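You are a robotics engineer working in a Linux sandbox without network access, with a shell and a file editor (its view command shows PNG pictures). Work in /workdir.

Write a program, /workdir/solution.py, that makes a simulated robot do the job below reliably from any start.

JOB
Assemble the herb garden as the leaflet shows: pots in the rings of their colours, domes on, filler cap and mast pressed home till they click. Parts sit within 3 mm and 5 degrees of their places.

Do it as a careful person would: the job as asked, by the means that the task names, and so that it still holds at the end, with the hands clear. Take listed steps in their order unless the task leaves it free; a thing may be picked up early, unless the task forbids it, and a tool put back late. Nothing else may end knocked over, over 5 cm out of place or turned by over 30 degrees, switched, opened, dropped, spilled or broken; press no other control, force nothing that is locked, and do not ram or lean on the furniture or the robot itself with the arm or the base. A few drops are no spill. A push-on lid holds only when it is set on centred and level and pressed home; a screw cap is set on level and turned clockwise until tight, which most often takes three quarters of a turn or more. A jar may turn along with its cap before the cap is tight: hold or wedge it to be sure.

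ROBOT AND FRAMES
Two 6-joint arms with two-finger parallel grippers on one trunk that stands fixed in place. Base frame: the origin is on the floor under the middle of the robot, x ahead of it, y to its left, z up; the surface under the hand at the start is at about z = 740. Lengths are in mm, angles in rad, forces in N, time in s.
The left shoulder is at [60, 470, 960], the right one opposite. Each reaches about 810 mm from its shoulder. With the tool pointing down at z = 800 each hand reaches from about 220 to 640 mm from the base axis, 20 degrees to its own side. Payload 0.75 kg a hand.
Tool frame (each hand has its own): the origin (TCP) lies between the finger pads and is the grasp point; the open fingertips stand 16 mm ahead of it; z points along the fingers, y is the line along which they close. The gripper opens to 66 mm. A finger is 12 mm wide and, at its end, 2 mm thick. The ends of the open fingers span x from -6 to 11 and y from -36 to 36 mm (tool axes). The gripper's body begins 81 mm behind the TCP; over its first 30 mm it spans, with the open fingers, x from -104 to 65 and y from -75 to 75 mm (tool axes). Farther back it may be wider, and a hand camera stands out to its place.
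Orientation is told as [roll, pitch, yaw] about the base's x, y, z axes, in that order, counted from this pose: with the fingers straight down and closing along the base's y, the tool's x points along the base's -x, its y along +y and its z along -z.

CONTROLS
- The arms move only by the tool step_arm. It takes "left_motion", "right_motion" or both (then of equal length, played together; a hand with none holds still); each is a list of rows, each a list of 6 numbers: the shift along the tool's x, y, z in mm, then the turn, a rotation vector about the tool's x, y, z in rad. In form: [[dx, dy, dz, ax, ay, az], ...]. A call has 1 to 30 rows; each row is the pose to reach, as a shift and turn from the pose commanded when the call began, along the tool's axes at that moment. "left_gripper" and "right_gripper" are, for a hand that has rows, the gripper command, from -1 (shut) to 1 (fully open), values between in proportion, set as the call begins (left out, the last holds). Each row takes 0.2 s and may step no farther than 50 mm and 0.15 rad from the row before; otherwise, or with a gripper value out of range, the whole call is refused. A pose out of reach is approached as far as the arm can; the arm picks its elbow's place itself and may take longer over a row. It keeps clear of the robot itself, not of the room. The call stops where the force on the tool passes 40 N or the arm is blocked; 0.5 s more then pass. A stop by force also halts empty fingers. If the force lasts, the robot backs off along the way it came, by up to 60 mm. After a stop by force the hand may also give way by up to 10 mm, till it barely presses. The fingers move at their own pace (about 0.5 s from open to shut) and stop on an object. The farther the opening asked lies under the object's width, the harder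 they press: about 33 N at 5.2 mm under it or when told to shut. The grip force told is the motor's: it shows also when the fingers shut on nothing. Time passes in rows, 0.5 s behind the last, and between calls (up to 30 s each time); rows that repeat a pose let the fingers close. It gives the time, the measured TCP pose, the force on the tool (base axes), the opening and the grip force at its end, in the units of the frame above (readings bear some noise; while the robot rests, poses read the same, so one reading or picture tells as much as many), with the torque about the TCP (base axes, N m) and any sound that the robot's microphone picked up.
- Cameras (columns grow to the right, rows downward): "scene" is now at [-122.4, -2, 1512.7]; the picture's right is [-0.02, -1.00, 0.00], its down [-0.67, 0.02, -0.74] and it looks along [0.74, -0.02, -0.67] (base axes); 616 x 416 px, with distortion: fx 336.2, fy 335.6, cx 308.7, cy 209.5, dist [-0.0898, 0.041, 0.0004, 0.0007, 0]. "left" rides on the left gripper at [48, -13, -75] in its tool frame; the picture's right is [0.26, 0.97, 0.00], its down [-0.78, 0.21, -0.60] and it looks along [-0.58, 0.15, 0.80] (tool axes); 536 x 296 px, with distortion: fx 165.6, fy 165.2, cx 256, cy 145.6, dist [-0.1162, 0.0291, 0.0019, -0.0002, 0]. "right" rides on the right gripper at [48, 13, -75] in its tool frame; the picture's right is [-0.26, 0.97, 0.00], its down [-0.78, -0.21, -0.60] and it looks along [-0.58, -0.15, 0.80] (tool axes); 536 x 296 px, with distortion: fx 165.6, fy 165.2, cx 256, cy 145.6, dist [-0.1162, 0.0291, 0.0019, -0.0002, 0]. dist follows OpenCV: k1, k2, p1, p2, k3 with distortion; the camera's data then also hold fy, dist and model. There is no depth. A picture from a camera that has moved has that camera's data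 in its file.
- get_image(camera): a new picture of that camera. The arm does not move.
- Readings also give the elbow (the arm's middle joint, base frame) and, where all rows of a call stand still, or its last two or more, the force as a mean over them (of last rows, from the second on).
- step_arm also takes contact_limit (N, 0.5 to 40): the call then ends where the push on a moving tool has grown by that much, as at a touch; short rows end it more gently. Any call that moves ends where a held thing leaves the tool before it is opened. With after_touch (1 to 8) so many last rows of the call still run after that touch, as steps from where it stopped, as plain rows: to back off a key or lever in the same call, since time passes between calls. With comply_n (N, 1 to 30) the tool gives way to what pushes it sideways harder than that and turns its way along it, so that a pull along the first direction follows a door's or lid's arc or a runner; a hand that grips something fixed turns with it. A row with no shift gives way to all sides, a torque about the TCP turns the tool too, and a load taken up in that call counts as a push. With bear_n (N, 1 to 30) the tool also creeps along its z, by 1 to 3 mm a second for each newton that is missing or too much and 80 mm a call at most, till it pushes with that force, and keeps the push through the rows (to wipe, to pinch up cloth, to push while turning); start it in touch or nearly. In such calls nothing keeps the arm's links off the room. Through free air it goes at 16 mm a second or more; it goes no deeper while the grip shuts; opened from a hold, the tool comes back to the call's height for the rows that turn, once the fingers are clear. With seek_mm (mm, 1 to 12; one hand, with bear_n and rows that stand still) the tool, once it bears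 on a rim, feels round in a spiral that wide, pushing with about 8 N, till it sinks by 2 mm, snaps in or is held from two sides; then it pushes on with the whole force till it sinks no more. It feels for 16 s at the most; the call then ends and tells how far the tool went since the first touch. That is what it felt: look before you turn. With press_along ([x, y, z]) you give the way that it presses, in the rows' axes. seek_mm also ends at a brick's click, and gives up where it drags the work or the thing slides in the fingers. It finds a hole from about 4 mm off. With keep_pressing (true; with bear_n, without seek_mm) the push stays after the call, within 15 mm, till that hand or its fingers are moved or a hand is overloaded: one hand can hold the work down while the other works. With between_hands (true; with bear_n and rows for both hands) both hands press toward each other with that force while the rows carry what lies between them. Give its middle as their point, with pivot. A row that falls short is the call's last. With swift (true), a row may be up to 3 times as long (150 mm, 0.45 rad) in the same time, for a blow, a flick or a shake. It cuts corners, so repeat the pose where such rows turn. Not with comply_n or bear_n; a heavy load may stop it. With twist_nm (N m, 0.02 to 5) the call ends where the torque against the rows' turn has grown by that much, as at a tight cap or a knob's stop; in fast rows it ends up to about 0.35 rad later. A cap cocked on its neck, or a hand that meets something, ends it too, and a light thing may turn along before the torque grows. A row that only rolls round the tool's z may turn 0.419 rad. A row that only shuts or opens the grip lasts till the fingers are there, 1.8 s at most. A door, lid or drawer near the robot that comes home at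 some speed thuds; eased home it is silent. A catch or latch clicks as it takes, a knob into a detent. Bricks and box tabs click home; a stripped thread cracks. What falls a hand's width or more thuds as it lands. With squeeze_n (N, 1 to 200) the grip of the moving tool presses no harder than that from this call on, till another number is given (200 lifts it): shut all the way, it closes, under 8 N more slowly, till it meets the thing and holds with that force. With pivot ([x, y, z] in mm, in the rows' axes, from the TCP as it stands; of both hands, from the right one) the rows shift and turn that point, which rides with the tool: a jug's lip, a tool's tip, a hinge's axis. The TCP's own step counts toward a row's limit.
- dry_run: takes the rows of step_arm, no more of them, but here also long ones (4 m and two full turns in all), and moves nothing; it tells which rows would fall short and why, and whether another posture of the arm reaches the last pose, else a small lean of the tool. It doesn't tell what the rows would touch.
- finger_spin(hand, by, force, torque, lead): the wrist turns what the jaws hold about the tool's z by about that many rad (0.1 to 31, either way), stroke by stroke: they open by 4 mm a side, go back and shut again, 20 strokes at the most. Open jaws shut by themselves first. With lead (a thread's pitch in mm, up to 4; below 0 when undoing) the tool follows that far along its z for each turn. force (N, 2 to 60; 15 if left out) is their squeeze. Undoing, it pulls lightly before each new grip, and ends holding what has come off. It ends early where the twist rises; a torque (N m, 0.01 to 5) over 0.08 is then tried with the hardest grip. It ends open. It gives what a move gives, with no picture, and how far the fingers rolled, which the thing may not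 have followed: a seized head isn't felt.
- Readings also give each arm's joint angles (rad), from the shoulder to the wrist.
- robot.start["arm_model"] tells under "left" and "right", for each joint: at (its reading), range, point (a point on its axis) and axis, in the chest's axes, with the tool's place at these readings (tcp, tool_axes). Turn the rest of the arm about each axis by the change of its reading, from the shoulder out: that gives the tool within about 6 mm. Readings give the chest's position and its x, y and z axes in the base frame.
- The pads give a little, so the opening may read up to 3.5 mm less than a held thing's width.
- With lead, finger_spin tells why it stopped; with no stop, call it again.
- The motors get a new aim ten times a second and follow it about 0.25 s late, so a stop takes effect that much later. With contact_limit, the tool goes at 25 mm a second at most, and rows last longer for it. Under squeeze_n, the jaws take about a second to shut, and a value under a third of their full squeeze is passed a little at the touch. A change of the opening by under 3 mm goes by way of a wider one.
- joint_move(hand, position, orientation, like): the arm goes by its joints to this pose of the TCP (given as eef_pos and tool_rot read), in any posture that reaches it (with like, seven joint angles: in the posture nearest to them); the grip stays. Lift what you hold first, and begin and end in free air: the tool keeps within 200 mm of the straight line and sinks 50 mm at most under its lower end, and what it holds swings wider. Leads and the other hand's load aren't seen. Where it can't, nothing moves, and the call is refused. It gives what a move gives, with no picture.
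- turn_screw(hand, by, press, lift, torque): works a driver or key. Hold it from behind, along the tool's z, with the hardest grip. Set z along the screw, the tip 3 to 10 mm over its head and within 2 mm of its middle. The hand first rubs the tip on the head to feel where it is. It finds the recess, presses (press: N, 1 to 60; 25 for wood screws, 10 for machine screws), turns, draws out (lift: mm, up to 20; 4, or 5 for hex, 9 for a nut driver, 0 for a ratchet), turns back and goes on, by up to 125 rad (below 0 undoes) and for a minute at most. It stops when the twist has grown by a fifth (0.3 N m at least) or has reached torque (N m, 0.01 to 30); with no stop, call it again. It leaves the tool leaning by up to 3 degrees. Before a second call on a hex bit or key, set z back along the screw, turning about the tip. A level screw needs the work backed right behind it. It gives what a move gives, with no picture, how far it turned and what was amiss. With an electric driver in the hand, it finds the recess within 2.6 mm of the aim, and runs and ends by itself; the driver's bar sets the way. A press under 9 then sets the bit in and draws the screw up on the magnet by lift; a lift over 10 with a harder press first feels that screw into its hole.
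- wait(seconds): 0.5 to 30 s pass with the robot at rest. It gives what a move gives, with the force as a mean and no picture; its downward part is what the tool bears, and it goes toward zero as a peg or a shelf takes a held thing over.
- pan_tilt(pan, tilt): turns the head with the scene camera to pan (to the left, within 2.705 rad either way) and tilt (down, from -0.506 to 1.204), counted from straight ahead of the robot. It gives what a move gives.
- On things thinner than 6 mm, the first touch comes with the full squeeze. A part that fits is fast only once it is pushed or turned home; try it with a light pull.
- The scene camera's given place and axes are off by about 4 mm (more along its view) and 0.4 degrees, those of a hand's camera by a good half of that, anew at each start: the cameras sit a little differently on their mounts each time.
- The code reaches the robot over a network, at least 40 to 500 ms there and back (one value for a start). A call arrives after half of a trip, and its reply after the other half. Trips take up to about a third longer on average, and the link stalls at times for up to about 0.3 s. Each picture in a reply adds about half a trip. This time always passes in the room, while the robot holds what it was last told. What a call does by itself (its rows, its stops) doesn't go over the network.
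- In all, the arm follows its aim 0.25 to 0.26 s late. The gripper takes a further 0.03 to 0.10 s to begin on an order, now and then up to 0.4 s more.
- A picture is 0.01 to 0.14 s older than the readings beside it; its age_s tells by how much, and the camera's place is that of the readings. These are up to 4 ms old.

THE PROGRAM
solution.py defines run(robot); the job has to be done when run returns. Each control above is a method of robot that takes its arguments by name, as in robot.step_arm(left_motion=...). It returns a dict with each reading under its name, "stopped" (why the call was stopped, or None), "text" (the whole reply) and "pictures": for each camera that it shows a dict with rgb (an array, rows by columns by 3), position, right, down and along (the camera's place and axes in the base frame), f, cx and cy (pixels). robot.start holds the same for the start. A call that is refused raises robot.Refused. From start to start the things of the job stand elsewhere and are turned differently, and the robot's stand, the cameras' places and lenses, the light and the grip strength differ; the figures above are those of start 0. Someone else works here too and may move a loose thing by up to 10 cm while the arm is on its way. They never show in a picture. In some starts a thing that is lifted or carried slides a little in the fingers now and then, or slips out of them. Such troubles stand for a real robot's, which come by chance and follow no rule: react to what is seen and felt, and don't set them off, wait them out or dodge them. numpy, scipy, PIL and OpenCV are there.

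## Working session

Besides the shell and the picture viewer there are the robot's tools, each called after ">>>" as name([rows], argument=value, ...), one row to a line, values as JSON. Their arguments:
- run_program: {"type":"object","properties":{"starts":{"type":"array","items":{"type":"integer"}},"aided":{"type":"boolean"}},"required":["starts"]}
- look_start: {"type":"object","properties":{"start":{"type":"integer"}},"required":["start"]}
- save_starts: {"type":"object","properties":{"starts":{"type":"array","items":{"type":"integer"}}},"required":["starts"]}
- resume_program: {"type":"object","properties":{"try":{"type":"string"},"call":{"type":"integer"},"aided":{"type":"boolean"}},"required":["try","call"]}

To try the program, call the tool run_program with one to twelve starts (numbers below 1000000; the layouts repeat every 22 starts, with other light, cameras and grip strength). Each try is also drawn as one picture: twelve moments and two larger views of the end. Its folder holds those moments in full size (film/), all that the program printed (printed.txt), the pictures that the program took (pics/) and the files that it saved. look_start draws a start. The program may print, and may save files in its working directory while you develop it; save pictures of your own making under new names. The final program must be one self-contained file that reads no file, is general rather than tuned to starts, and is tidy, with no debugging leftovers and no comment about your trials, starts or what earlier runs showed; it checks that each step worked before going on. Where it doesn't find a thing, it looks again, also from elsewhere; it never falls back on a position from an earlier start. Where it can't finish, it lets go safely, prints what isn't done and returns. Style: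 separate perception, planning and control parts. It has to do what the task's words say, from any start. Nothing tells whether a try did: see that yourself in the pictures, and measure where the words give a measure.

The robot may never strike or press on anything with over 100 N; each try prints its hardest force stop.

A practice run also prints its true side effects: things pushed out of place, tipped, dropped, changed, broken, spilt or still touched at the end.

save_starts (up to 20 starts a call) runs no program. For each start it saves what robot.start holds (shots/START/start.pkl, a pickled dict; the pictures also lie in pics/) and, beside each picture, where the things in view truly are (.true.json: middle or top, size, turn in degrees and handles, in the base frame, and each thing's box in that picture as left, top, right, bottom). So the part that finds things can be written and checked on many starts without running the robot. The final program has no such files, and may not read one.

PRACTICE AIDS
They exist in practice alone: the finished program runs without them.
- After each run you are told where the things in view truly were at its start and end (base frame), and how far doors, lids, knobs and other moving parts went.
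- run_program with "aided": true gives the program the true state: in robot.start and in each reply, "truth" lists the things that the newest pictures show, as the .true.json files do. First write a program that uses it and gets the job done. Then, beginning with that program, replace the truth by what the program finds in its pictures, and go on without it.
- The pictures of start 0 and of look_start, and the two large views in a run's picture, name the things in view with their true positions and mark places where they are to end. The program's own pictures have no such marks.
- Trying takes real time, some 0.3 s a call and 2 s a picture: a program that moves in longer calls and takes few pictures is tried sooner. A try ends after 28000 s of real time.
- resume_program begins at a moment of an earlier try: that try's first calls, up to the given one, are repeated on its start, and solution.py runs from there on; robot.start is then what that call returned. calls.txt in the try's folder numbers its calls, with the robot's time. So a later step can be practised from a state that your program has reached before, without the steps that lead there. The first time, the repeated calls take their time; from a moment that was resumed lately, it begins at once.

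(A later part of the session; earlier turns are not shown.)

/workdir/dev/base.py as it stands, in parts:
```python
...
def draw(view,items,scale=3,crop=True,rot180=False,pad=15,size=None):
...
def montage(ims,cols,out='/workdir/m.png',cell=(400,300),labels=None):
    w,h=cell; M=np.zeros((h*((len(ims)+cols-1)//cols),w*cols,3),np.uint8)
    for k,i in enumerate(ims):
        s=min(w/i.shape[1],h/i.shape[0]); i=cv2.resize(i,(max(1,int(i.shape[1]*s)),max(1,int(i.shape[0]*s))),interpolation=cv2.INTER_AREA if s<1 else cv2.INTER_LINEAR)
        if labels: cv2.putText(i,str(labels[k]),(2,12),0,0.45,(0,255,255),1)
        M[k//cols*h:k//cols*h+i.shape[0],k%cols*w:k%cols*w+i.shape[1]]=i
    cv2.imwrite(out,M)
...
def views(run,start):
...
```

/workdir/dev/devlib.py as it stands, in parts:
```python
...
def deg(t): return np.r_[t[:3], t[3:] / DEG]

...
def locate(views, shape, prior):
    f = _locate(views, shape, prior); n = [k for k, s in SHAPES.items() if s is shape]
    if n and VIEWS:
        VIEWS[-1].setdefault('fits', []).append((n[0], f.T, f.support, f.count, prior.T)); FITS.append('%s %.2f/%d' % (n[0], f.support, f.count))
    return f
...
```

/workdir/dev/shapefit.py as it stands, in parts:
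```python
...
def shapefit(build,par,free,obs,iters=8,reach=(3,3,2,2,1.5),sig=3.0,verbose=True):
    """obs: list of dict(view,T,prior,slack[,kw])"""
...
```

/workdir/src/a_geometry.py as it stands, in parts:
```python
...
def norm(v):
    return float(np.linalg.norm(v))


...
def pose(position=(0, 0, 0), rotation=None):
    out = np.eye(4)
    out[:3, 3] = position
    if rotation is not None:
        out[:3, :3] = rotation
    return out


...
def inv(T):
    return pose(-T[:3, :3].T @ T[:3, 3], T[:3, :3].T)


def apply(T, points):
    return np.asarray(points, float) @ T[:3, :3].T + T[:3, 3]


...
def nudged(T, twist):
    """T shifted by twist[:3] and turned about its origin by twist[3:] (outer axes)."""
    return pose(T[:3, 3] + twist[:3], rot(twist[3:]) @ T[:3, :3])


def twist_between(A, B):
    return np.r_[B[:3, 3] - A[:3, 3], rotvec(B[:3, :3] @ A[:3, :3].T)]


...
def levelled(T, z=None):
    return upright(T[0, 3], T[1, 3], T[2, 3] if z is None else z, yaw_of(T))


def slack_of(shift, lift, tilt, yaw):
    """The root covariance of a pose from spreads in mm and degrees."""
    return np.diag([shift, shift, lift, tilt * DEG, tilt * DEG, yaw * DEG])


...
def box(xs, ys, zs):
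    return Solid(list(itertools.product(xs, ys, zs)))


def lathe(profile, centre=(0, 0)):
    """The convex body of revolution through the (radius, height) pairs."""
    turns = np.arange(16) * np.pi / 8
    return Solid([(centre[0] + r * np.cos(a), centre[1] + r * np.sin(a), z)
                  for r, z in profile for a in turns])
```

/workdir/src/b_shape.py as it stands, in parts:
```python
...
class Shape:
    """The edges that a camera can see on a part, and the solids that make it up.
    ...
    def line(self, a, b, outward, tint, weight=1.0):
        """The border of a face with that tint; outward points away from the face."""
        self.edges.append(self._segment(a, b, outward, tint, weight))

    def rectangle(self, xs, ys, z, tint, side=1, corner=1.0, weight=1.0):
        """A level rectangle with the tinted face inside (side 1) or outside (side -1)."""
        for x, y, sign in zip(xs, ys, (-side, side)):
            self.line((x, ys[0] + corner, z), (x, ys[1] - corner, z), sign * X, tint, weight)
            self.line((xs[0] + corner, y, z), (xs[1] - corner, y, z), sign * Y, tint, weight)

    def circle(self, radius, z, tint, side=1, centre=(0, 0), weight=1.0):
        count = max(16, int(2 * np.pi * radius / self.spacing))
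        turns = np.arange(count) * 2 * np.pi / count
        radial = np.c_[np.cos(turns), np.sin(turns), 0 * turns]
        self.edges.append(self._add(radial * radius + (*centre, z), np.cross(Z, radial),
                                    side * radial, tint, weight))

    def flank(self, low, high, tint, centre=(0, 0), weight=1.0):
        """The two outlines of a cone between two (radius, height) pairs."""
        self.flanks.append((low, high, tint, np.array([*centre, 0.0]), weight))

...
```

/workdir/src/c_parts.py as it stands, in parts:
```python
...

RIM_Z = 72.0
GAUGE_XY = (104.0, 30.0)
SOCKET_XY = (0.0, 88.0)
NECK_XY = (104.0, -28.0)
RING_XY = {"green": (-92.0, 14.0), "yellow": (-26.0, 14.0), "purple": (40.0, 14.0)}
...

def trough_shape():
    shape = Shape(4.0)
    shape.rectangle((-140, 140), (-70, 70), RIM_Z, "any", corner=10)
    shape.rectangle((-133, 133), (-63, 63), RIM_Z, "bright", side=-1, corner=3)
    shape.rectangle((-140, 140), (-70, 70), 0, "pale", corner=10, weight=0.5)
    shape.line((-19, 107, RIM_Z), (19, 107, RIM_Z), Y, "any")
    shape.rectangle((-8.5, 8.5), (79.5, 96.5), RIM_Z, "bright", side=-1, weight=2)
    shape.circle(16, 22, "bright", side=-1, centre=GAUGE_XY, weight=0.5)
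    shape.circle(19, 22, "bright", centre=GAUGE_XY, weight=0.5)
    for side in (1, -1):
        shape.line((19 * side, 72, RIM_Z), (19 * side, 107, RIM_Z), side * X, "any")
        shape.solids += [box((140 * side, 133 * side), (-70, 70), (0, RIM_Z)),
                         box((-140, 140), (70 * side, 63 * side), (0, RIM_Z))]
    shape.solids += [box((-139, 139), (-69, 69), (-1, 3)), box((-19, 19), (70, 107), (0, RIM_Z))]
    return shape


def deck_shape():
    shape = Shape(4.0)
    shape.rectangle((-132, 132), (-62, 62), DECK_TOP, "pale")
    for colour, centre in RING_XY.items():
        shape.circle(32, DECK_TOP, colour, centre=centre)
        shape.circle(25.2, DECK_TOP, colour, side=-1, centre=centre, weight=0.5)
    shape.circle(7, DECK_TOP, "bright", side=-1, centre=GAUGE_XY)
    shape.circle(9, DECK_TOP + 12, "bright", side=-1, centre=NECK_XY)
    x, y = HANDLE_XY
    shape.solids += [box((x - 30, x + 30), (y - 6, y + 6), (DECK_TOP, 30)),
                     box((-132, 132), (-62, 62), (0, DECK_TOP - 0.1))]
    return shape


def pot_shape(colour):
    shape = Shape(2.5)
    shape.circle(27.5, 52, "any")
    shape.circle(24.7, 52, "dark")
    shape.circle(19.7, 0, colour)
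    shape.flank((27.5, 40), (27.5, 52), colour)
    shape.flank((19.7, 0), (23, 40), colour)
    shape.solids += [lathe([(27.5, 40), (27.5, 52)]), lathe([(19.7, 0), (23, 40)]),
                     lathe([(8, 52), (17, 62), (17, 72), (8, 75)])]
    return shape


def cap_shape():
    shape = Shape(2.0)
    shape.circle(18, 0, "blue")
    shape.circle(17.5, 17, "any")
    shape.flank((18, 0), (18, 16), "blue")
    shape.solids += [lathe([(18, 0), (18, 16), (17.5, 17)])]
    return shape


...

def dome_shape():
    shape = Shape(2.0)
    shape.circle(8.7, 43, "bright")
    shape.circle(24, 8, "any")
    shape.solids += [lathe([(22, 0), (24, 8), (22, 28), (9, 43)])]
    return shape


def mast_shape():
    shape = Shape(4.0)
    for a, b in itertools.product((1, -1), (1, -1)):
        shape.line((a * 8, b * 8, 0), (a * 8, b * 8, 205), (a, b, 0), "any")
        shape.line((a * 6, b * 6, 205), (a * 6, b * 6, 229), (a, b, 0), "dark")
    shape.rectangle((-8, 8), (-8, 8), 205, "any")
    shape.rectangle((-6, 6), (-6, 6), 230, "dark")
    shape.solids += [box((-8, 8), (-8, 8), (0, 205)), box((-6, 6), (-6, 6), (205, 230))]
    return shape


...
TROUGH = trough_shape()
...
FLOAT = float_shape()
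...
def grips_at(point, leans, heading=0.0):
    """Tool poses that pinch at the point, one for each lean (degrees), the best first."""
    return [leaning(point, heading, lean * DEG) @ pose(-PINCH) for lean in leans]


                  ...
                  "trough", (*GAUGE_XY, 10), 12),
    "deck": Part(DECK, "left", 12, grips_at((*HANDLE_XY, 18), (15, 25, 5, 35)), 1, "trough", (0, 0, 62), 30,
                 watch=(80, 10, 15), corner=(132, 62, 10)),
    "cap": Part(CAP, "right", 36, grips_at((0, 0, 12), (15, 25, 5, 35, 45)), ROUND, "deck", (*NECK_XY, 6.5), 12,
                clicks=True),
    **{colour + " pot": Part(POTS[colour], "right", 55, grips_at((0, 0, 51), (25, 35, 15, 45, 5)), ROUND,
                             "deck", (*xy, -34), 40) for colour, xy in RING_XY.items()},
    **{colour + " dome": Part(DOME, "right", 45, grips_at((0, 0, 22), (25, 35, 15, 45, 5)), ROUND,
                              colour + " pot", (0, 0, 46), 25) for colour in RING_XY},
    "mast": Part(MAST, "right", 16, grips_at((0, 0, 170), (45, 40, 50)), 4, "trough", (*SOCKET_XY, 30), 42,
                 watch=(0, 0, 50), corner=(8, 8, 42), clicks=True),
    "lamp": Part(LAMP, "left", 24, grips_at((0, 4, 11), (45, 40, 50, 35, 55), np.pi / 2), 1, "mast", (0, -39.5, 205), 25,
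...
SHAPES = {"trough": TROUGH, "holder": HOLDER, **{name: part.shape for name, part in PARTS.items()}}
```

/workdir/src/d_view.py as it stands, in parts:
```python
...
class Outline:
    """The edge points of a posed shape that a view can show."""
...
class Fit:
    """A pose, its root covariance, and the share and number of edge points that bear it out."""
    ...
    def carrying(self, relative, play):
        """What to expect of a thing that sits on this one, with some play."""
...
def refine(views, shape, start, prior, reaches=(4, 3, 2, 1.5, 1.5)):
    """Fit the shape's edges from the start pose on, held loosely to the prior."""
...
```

View /workdir/m.png

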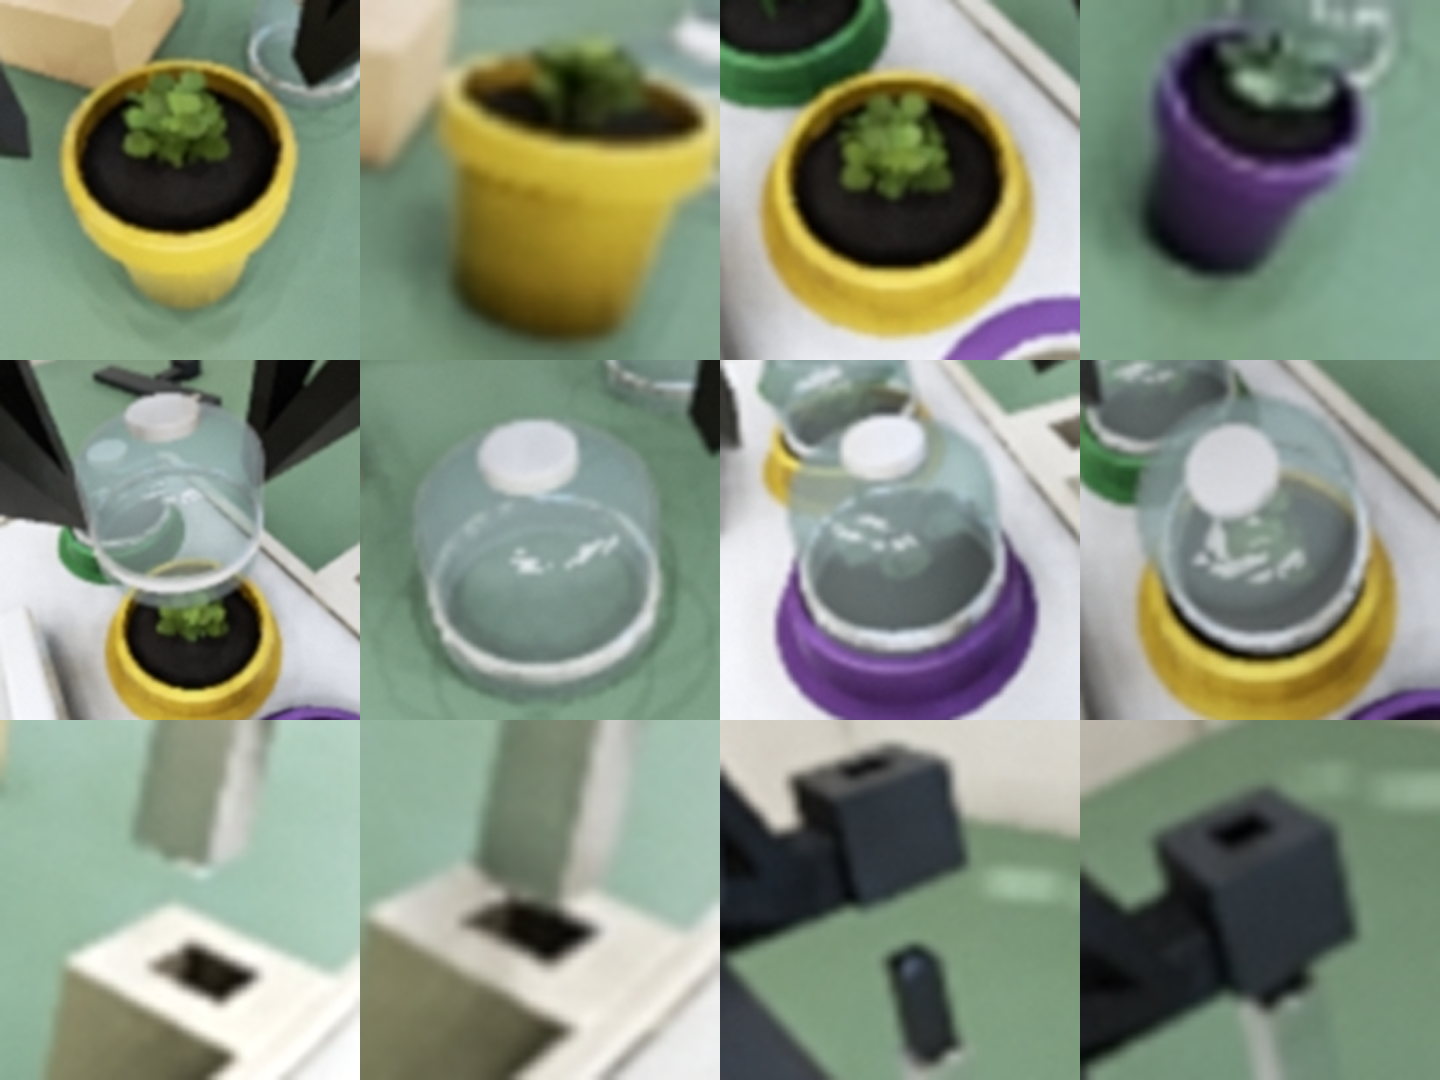

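```bash
cd /workdir/dev && cat > geo5.py <<'E'
from shapefit import *
V=views(13,10)
def F(k,n):
    r=[f[1] for f in V[k].e.get('fits',[]) if f[0]==n]
    return r[-1] if r else None
def pot(p,c='green'):
    S=Shape(2.5); h=p['h']; b=p['b']; R=27.5
    S.circle(p['rt'],h-0.5,'any'); S.circle(p['ri'],h,'dark'); S.circle(p['r0'],0,c); S.circle(R,b,'any',weight=0.5)
    S.flank((R,b),(p['rt'],h-0.5),c); S.flank((p['r0'],0),(p['r1'],b),c)
    S.solids+=[lathe([(R,b),(p['rt'],h)]),lathe([(p['r0'],0),(p['r1'],b)]),lathe([(8,h),(15,h+5),(15,h+12),(8,75)])]
    return S
obs=[]
for c in RING_XY:
    n=c+' pot'
    for k,v in enumerate(V):
        if v.hand=='scene' or n not in v.W or v.W[n][2,3]>741 or norm(v.eye-v.W[n][:3,3])>260: continue
        P=v.W[n]; S=pot(dict(h=58,b=46.5,rt=27.5,ri=25,r0=19.7,r1=23.5),c); v.screens=[]
        if len(Outline(v,S,P))<90: continue
        sl=slack_of(2.5,1.5,0.6,0.1); f=locate([v],S,Fit(P,sl))
        if f.support>0.5: obs.append(dict(view=v,T=f.T,prior=P,slack=sl,kw=dict(c=c)))
print(len(obs)); obs.sort(key=lambda o:norm(o['view'].eye-o['T'][:3,3]))
par=dict(h=58,b=46.5,rt=27.5,ri=25,r0=19.7,r1=23.5)
par=shapefit(pot,par,list(par),obs,iters=10)
print('mean dz',np.mean([o['T'][2,3]-740 for o in obs]))
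ims=[draw(o['view'],[(pot(par,**o['kw']),o['T'])],scale=5,pad=8,rot180=True) for o in obs[::len(obs)//4][:4]]
def dome(p):
    S=Shape(2.0); S.circle(p['rk'],43,'bright',weight=2); S.circle(p['rk'],p['zk'],'bright'); S.circle(24,p['zf'],'bright'); S.circle(p['ri'],p['zg'],'bright',side=-1); S.circle(p['rs'],0,'any',weight=0.5); S.flank((p['r0'],10),(p['r1'],24),'any',weight=0.5)
    S.solids+=[lathe([(p['rk'],p['zk']),(p['rk'],43)])]; return S
par=dict(rk=8.7,zk=39,zf=6,zg=8.5,ri=23,rs=23.5,r0=23.5,r1=23); obs=[]
for k,v in enumerate(V):
    T=F(k,'green dome')
    if T is None or k in (144,): continue
    v.screens=[]; obs.append(dict(view=v,T=T,prior=T,slack=slack_of(1.5,1.5,0.7,0.1)))
obs=obs[:4]+obs[4::3]
par=shapefit(dome,par,list(par),obs,iters=10,reach=(2.5,2,2,1.5))
ims+=[draw(o['view'],[(dome(par),o['T'])],scale=6,pad=8,rot180=True) for o in obs[1::len(obs)//4][:4]]
montage(ims,4,cell=(360,360))
E
python geo5.py
```

```text
22
h=57.97(0.18) b=45.95(0.19) rt=27.51(0.06) ri=24.55(0.05) r0=19.16(0.10) r1=23.09(0.12)
support [0.81 0.85 0.8  0.93 0.82 0.82 0.92 0.87 0.86 0.73 0.72 0.81 0.75 0.93 0.91 0.71 0.93 0.94 0.89 0.78 0.84 0.95] rms 0.22
mean dz 0.5638425923820953
rk=8.69(0.03) zk=39.35(0.06) zf=7.97(0.08) zg=10.51(0.05) ri=22.15(0.04) rs=22.60(0.06) r0=22.16(0.14) r1=23.61(0.34)
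support [0.64 0.72 0.7  0.71 0.59 0.58 0.57 0.67 0.56 0.57 0.66 0.56 0.67 0.67 0.62 0.65 0.67 0.63 0.67 0.59 0.54 0.52 0.51] rms 0.25
```

View /workdir/m.png

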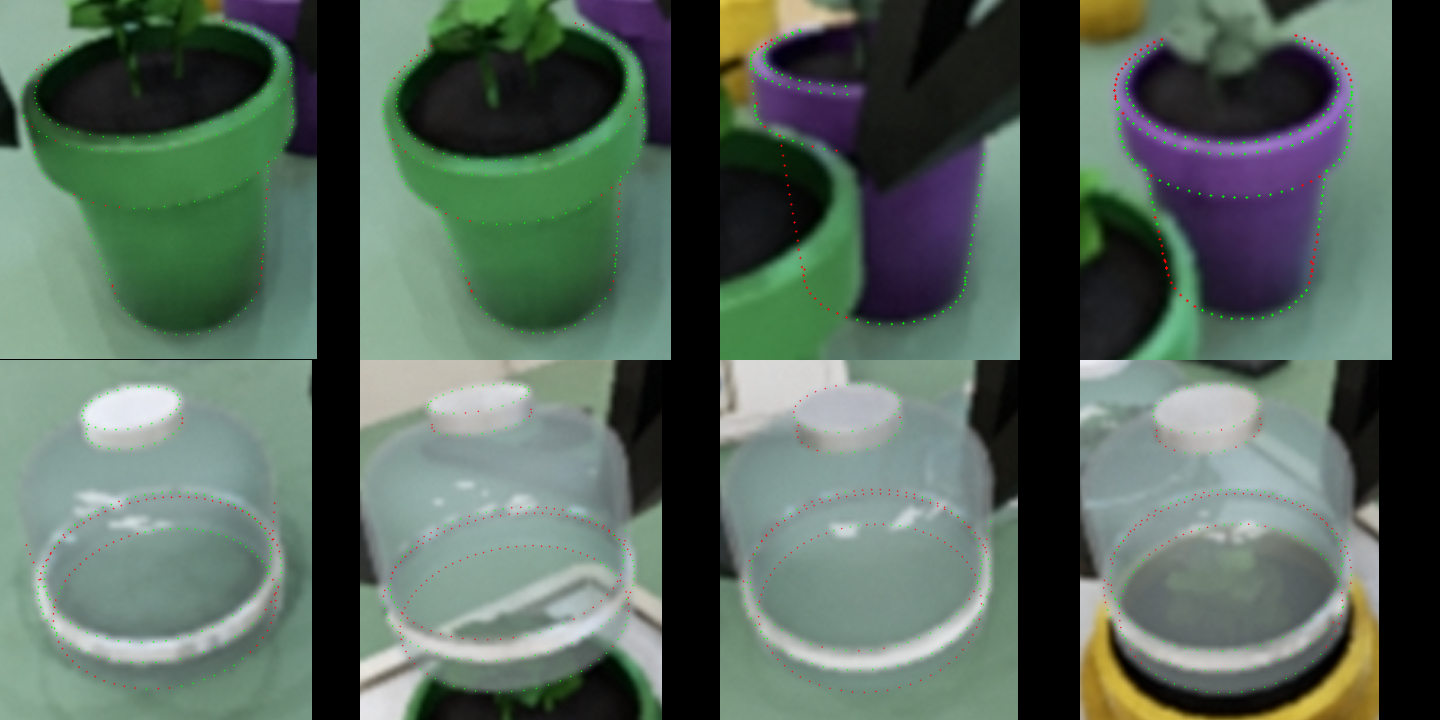

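```bash
cd /workdir && python - <<'E'
p='src/c_parts.py'; s=open(p).read()
i=s.index('def pot_shape'); j=s.index('def cap_shape')
s=s[:i]+'''def pot_shape(colour):
    shape = Shape(2.5)
    shape.circle(27.5, 57.5, "any")
    shape.circle(24.5, 58, "dark")
    shape.circle(27.5, 46, "any", weight=0.5)
    shape.circle(19.2, 0, colour)
    shape.flank((27.5, 46), (27.5, 57.5), colour)
    shape.flank((19.2, 0), (23.1, 46), colour)
    shape.solids += [lathe([(27.5, 46), (27.5, 58)]), lathe([(19.2, 0), (23.1, 46)]),
                     lathe([(8, 58), (15, 63), (15, 70), (8, 75)])]
    return shape


'''+s[j:]
i=s.index('def dome_shape'); j=s.index('def mast_shape')
s=s[:i]+'''def dome_shape():
    shape = Shape(2.0)
    shape.circle(8.7, 43, "bright", weight=1.5)
    shape.circle(8.7, 39.3, "bright")
    shape.circle(24, 8, "bright")
    shape.circle(22.3, 10.5, "bright", side=-1)
    shape.circle(22.6, 0, "any", weight=0.3)
    shape.solids += [lathe([(22.3, 0), (22.3, 30), (8, 39)]), lathe([(8.7, 39.3), (8.7, 43)])]
    return shape


'''+s[j:]
s=s.replace("grips_at((0, 0, 51), (25, 35, 15, 45, 5))","grips_at((0, 0, 55), (25, 35, 15, 45, 5))").replace('"deck", (*xy, -34), 40)','"deck", (*xy, -40), 46)')
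s=s.replace('''colour + " pot", (0, 0, 46), 25) for colour in RING_XY},''','''"deck", (*xy, 10), 8, corner=(-16, 16, 8)) for colour, xy in RING_XY.items()},''')
s=s.replace('''(*SOCKET_XY, 30), 42,
                 watch=(0, 0, 50), corner=(8, 8, 42), clicks=True)''','''(*SOCKET_XY, 22), 50,
                 watch=(0, 0, 58), clicks=True)''')
s=s.replace("(*NECK_XY, 6.5)","(*NECK_XY, 6.3)")
open(p,'w').write(s)
E
cd dev && cat > geo6.py <<'E'
from shapefit import *
V=views(13,10)
def F(k,n):
    r=[f[1] for f in V[k].e.get('fits',[]) if f[0]==n]
    return r[-1] if r else None
ims=[]
for k in (18,19,25):
    v=V[k]; v.screens=[(FLOAT,F(k,'float'))]
    for T in (F(k,'trough'),v.W['trough']):
        f=refine([v],TROUGH,T,Fit(v.W['trough'],slack_of(4,2,0.7,1.5)),(2,1.5,1.5)); print(k,f.support,f.count,deg(twist_between(v.W['trough'],f.T)))
        if k!=18: ims.append(draw(v,[(TROUGH,f.T)],scale=3,rot180=True))
montage(ims,2,cell=(750,520))
E
python geo6.py
```

```text
18 0.8023809523809524 182 [-2.32 -3.44  0.92  0.01  0.03  0.51]
18 0.45368171021377673 104 [ 0.74  0.76 -0.76  0.15  0.21  0.41]
19 0.780952380952381 175 [ 7.28 -4.15 -0.14  0.4   0.13  0.54]
19 0.4506024096385542 102 [ 0.8   1.   -0.86  0.2   0.23  0.55]
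25 0.6879271070615034 160 [ 8.3  -4.38 -0.29  0.35  0.19  0.46]
25 0.38663484486873506 82 [-0.43  0.07 -0.14 -0.01  0.24  0.42]
```

View /workdir/m.png

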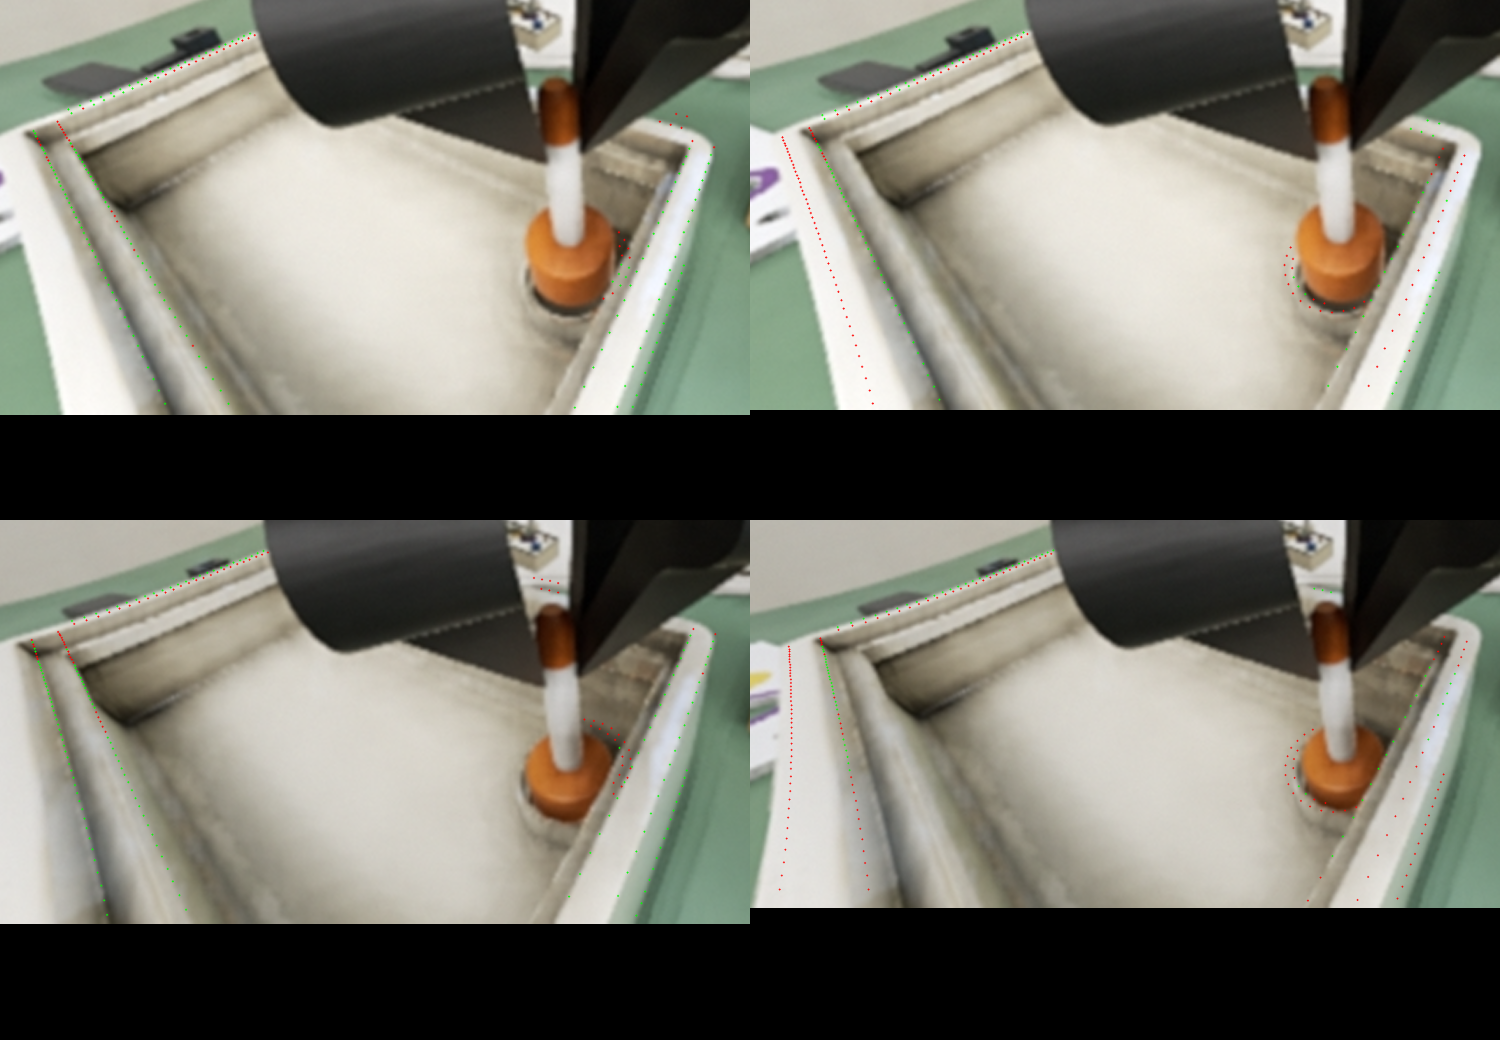

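```bash
cd /workdir/dev && cat > bench1.py <<'E'
from shapefit import *
def trough(p,outer='any',ledge=0.0,gw=0.5):
    shape = Shape(4.0)
    shape.rectangle((-140, 140), (-70, 70), RIM_Z, outer, corner=10)
    shape.rectangle((-133, 133), (-63, 63), RIM_Z, "bright", side=-1, corner=3)
    if ledge: shape.rectangle((-p['lx'], p['lx']), (-p['ly'], p['ly']), 62, "bright", side=-1, corner=3,weight=ledge)
    shape.rectangle((-140, 140), (-70, 70), 0, "pale", corner=10, weight=0.5)
    shape.line((-19, 107, RIM_Z), (19, 107, RIM_Z), Y, outer)
    shape.rectangle((-8.5, 8.5), (79.5, 96.5), RIM_Z, "bright", side=-1, weight=2)
    shape.circle(p['gi'], p['gz'], "bright", side=-1, centre=GAUGE_XY, weight=gw)
    shape.circle(p['go'], p['gz'], "bright", centre=GAUGE_XY, weight=gw)
    for side in (1, -1):
        shape.line((19 * side, 72, RIM_Z), (19 * side, 107, RIM_Z), side * X, outer)
        shape.solids += [box((140 * side, 133 * side), (-70, 70), (0, RIM_Z)),
                         box((-140, 140), (70 * side, 63 * side), (0, RIM_Z)),
                         box((140 * side, p['lx'] * side), (-70, 70), (0, 62)),box((-140, 140), (70 * side, p['ly'] * side), (0, 62))]
    shape.solids += [box((-139, 139), (-69, 69), (-1, 3)), box((-19, 19), (70, 107), (0, RIM_Z))]
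    return shape
def cases():
    out=[]
    for run,s,last in ((12,10,46),(12,13,41),(13,5,99),(13,10,999)):
        for k,v in enumerate(views(run,s)):
            fs={f[0]:f for f in v.e.get('fits',[])}
            if k>=last or 'trough' not in fs or 'trough' not in v.W or v.tag=='cal' or (k>60 and k%3): continue
            v.screens=[(SHAPES[n],fs[n][1] if n in fs and n==v.tag else T) for n,T in v.W.items() if n!='trough']; v.k=(run,s,k); out.append(v)
    return out
if __name__=='__main__':
    C=cases(); par=dict(lx=127,ly=57,gi=16,go=19,gz=22); rng=np.random.default_rng(1)
    if sys.argv[1]=='fit':
        obs=[]
        for v in C:
            if v.tag in('float','drag'):
                sl=slack_of(3,2,0.7,0.8); f=locate([v],trough(par,'bright',1),Fit(v.W['trough'],sl)); obs.append(dict(view=v,T=f.T,prior=v.W['trough'],slack=sl,kw=dict(outer='bright',ledge=1)))
        shapefit(trough,par,list(par),obs,iters=6,reach=(3,2,1.5))
    else:
      P=[nudged(v.W['trough'],np.r_[rng.normal(size=2)*2,0,0,0,0]) for v in C]
      for kw in eval(sys.argv[1]):
        S=trough(par,**kw); E=[];U=[]
        for v,p in zip(C,P):
            f=locate([v],S,Fit(v.tool,slack_of(2,2,.7,.7)).carrying(inv(v.tool)@p,slack_of(4,.1,.1,1.3))); c=apply(inv(v.W['trough']),apply(v.tool,(0,0,30)))
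            E.append(norm(apply(f.T,c)-apply(v.W['trough'],c))); U.append(f.support)
        E=np.array(E); print(kw,'n',len(E),'median %.2f'%np.median(E),'sup %.2f min %.2f'%(np.mean(U),min(U)),'bad',[(C[i].k,round(E[i],1)) for i in np.flatnonzero(E>5.5)],flush=True)
E
(python bench1.py fit; python bench1.py "[dict()]") > /tmp/a.txt & python bench1.py "[dict(outer='bright'),dict(outer='bright',ledge=0.7),dict(ledge=0.7)]" > /tmp/b.txt; wait; cat /tmp/a.txt /tmp/b.txt | sed 's/np.float64//g'
```

```text
lx=126.77(0.02) ly=56.50(0.03) gi=16.20(0.11) go=19.20(0.11) gz=22.49(0.21)
support [0.55 0.52 0.59 0.6  0.52 0.56 0.66 0.77 0.69 0.66 0.79 0.72 0.6  0.79 0.72 0.62 0.66 0.73 0.68 0.72 0.76 0.65 0.78 0.65 0.59 0.83 0.92 0.81 0.8  0.85 0.74 0.69 0.79 0.75 0.75 0.66 0.78 0.91 0.83
 0.74 0.77 0.74 0.71 0.69 0.65 0.63 0.6  0.63 0.57 0.64 0.62 0.53 0.8  0.77 0.68 0.65 0.8  0.75 0.58 0.58 0.81] rms 0.24
{} n 105 median 4.35 sup 0.86 min 0.00 bad [((12, 10, 18), (10.6)), ((12, 10, 20), (11.3)), ((12, 10, 21), (11.9)), ((12, 10, 27), (5.6)), ((12, 13, 28), (7.9)), ((13, 5, 17), (6.3)), ((13, 5, 18), (6.5)), ((13, 5, 19), (6.1)), ((13, 5, 20), (5.9)), ((13, 5, 21), (6.1)), ((13, 5, 25), (6.1)), ((13, 5, 26), (6.0)), ((13, 5, 28), (5.7)), ((13, 5, 29), (6.4)), ((13, 5, 30), (6.3)), ((13, 5, 31), (7.0)), ((13, 10, 19), (9.5)), ((13, 10, 21), (9.5)), ((13, 10, 30), (5.5)), ((13, 10, 132), (6.3)), ((13, 10, 174), (5.6))]
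{'outer': 'bright'} n 105 median 4.19 sup 0.86 min 0.00 bad [((12, 10, 27), (5.6)), ((13, 5, 17), (6.3)), ((13, 5, 18), (6.5)), ((13, 5, 19), (5.8)), ((13, 5, 20), (6.5)), ((13, 5, 21), (6.1)), ((13, 5, 22), (5.5)), ((13, 5, 25), (6.1)), ((13, 5, 26), (6.0)), ((13, 5, 28), (5.7)), ((13, 5, 29), (6.4)), ((13, 5, 30), (6.3)), ((13, 5, 31), (7.0)), ((13, 10, 174), (5.6))]
{'outer': 'bright', 'ledge': 0.7} n 105 median 4.10 sup 0.80 min 0.00 bad [((12, 10, 26), (8.1)), ((12, 10, 27), (9.2)), ((13, 5, 17), (7.0)), ((13, 5, 18), (6.5)), ((13, 5, 19), (6.2)), ((13, 5, 20), (6.6)), ((13, 5, 21), (6.0)), ((13, 5, 22), (6.5)), ((13, 5, 25), (6.1)), ((13, 5, 30), (6.1)), ((13, 5, 31), (7.0)), ((13, 10, 30), (5.9)), ((13, 10, 31), (6.1)), ((13, 10, 174), (5.6))]
{'ledge': 0.7} n 105 median 4.09 sup 0.80 min 0.00 bad [((12, 10, 18), (11.0)), ((12, 10, 27), (6.1)), ((13, 5, 17), (7.1)), ((13, 5, 18), (6.5)), ((13, 5, 19), (6.3)), ((13, 5, 20), (6.6)), ((13, 10, 19), (9.5)), ((13, 10, 21), (9.6)), ((13, 10, 30), (5.9)), ((13, 10, 132), (6.3)), ((13, 10, 174), (5.6))]
```

```bash
cd /workdir && python - <<'E'
p='src/c_parts.py'; s=open(p).read()
i=s.index('def trough_shape'); j=s.index('def deck_shape')
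t=s[i:j].replace('"any"','"bright"').replace("shape.circle(16, 22,","shape.circle(16.2, 22.4,").replace("shape.circle(19, 22,","shape.circle(19.2, 22.4,")
t=t.replace('''        shape.solids += [box((140 * side, 133 * side), (-70, 70), (0, RIM_Z)),
                         box((-140, 140), (70 * side, 63 * side), (0, RIM_Z))]
''','''        for thickness, top in ((7, RIM_Z), (13, LEDGE_Z)):
            shape.solids += [box((140 * side, (140 - thickness) * side), (-70, 70), (0, top)),
                             box((-140, 140), (70 * side, (70 - thickness) * side), (0, top))]
''')
s=s[:i]+t+s[j:]
s=s.replace("RIM_Z = 72.0\n","RIM_Z = 72.0\nLEDGE_Z = 62.0\n").replace('"trough", (0, 0, 62), 30','"trough", (0, 0, LEDGE_Z), 30')
open(p,'w').write(s)
E
cd dev && cat > geo7.py <<'E'
from shapefit import *
V=views(13,10)
def F(k,n):
    r=[f[1] for f in V[k].e.get('fits',[]) if f[0]==n]
    return r[-1] if r else None
def mast(p):
    S=Shape(4.0); k=p['k']; z=p['z']; w=p['w']
    for a,b in itertools.product((1,-1),(1,-1)): S.line((a*w,b*w,5),(a*w,b*w,200),(a,b,0),'any'); S.line((a*k,b*k,207),(a*k,b*k,225),(a,b,0),'dark')
    S.rectangle((-p['s'],p['s']),(-p['s'],p['s']),z,'dark'); S.rectangle((-p['t'],p['t']),(-p['t'],p['t']),230,'dark'); S.rectangle((-w,w),(-w,w),p['c'],'any')
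    S.solids+=[box((-w,w),(-w,w),(p['c'],z)),box((-k,k),(-k,k),(z,227))]; return S
par=dict(k=6,z=204,w=8,t=4,c=2.5,s=6); obs=[]
for k in list(range(166,176))+list(range(189,193)):
    v=V[k]; T=F(k,'mast'); P=v.W['mast'].copy(); P[:3,:3]=levelled(T)[:3,:3]
    tr=F(k,'trough')
    v.screens=[(SHAPES[n],T_) for n,T_ in v.W.items() if n!='mast']
    sl=slack_of(4,1.5,0.8,1); f=locate([v],mast(par),Fit(pose((*T[:2,3],P[2,3]),P[:3,:3]),sl)); obs.append(dict(view=v,T=f.T,prior=pose((*T[:2,3],P[2,3]),P[:3,:3]),slack=sl))
par=shapefit(mast,par,list(par),obs,iters=10,reach=(3,2.5,2,2,1.5))
print([round(o['T'][2,3]-o['prior'][2,3],1) for o in obs])
ims=[draw(obs[k]['view'],[(mast(par),obs[k]['T'])],scale=5,pad=18,rot180=True) for k in (0,1,3,4,7,11)]
def lamp(p):
    S=Shape(3.0); y0=p['y0']; y1=p['y1']; h=p['h']; L=p['L']
    S.rectangle((-L,L),(y0,y1),h,'dark',corner=5); S.rectangle((-L,L),(y0,y1),p['b'],'dark',corner=5)
    w=p['w']; sy=39.5; S.rectangle((-w,w),(sy-w,sy+w),30,'dark',weight=2); S.rectangle((-w,w),(sy-w,sy+w),p['z0'],'dark',weight=2)
    k=p['k']; S.rectangle((-k,k),(sy-k,sy+k),30,'dark')
    for a,b in itertools.product((1,-1),(1,-1)): S.line((a*w,sy+b*w,p['z0']),(a*w,sy+b*w,30),(a,b,0),'dark',weight=2)
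    for s in (1,-1): S.line((s*p['aw'],-15,p['ah']),(s*p['aw'],23,p['ah']),s*X,'dark'); S.line((s*p['aw'],-15,p['a0']),(s*p['aw'],23,p['a0']),s*X,'dark')
    S.circle(p['br'],p['bz'],'bright',centre=(p['bx'],p['by']))
    S.solids+=[box((-L,L),(y0,y1),(p['b'],h)),box((-w,w),(sy-w,sy+w),(p['z0'],30)),box((-p['aw'],p['aw']),(y1,sy),(p['a0'],p['ah']))]
    return S
par=dict(y0=-54.8,y1=-16.6,h=15.4,b=0.7,L=109.3,w=16,z0=0,k=6.9,aw=11.8,ah=17.3,a0=0.3,br=5.9,bz=16.2,bx=87.5,by=-35.5); obs=[]
for k in range(182,195):
    v=V[k]; T=F(k,'lamp')
    if T is None: continue
    v.screens=[]; obs.append(dict(view=v,T=T,prior=T,slack=slack_of(1,1,0.5,0.5)))
par=shapefit(lamp,par,list(par),obs,iters=8,reach=(3,2,2,1.5))
im2=[draw(obs[k]['view'],[(lamp(par),obs[k]['T'])],scale=4,pad=8,rot180=True) for k in (0,3,7)]
montage(ims,6,'/tmp/a.png',cell=(250,520)); montage(im2,3,'/tmp/b.png',cell=(500,400)); cv2.imwrite('/workdir/m.png',np.vstack([cv2.imread('/tmp/a.png'),cv2.imread('/tmp/b.png')]))
E
python geo7.py | sed 's/np.float64//g'
```

```text
k=5.82(0.07) z=202.42(0.33) w=7.84(0.06) t=5.19(0.16) c=2.56(1.01) s=6.22(0.22)
support [0.78 0.63 0.83 0.85 0.66 0.67 0.77 0.85 0.85 0.84 0.6  0.72 0.72 0.75] rms 0.23
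[(0.4), (0.6), (0.3), (0.3), (-0.2), (0.8), (-0.5), (-0.0), (0.2), (0.4), (0.0), (-0.5), (-0.5), (-0.7)]
y0=-54.90(0.19) y1=-16.21(0.17) h=15.27(0.13) b=1.48(0.16) L=111.19(0.31) w=16.10(0.04) z0=0.00(3.00) k=7.02(0.17) aw=11.47(0.11) ah=17.33(0.19) a0=-0.11(0.19) br=5.76(0.09) bz=15.75(0.20) bx=88.53(0.31) by=-35.18(0.22)
support [0.73 0.64 0.66 0.67 0.62 0.65 0.57 0.67 0.62 0.55 0.55 0.77] rms 0.21
```

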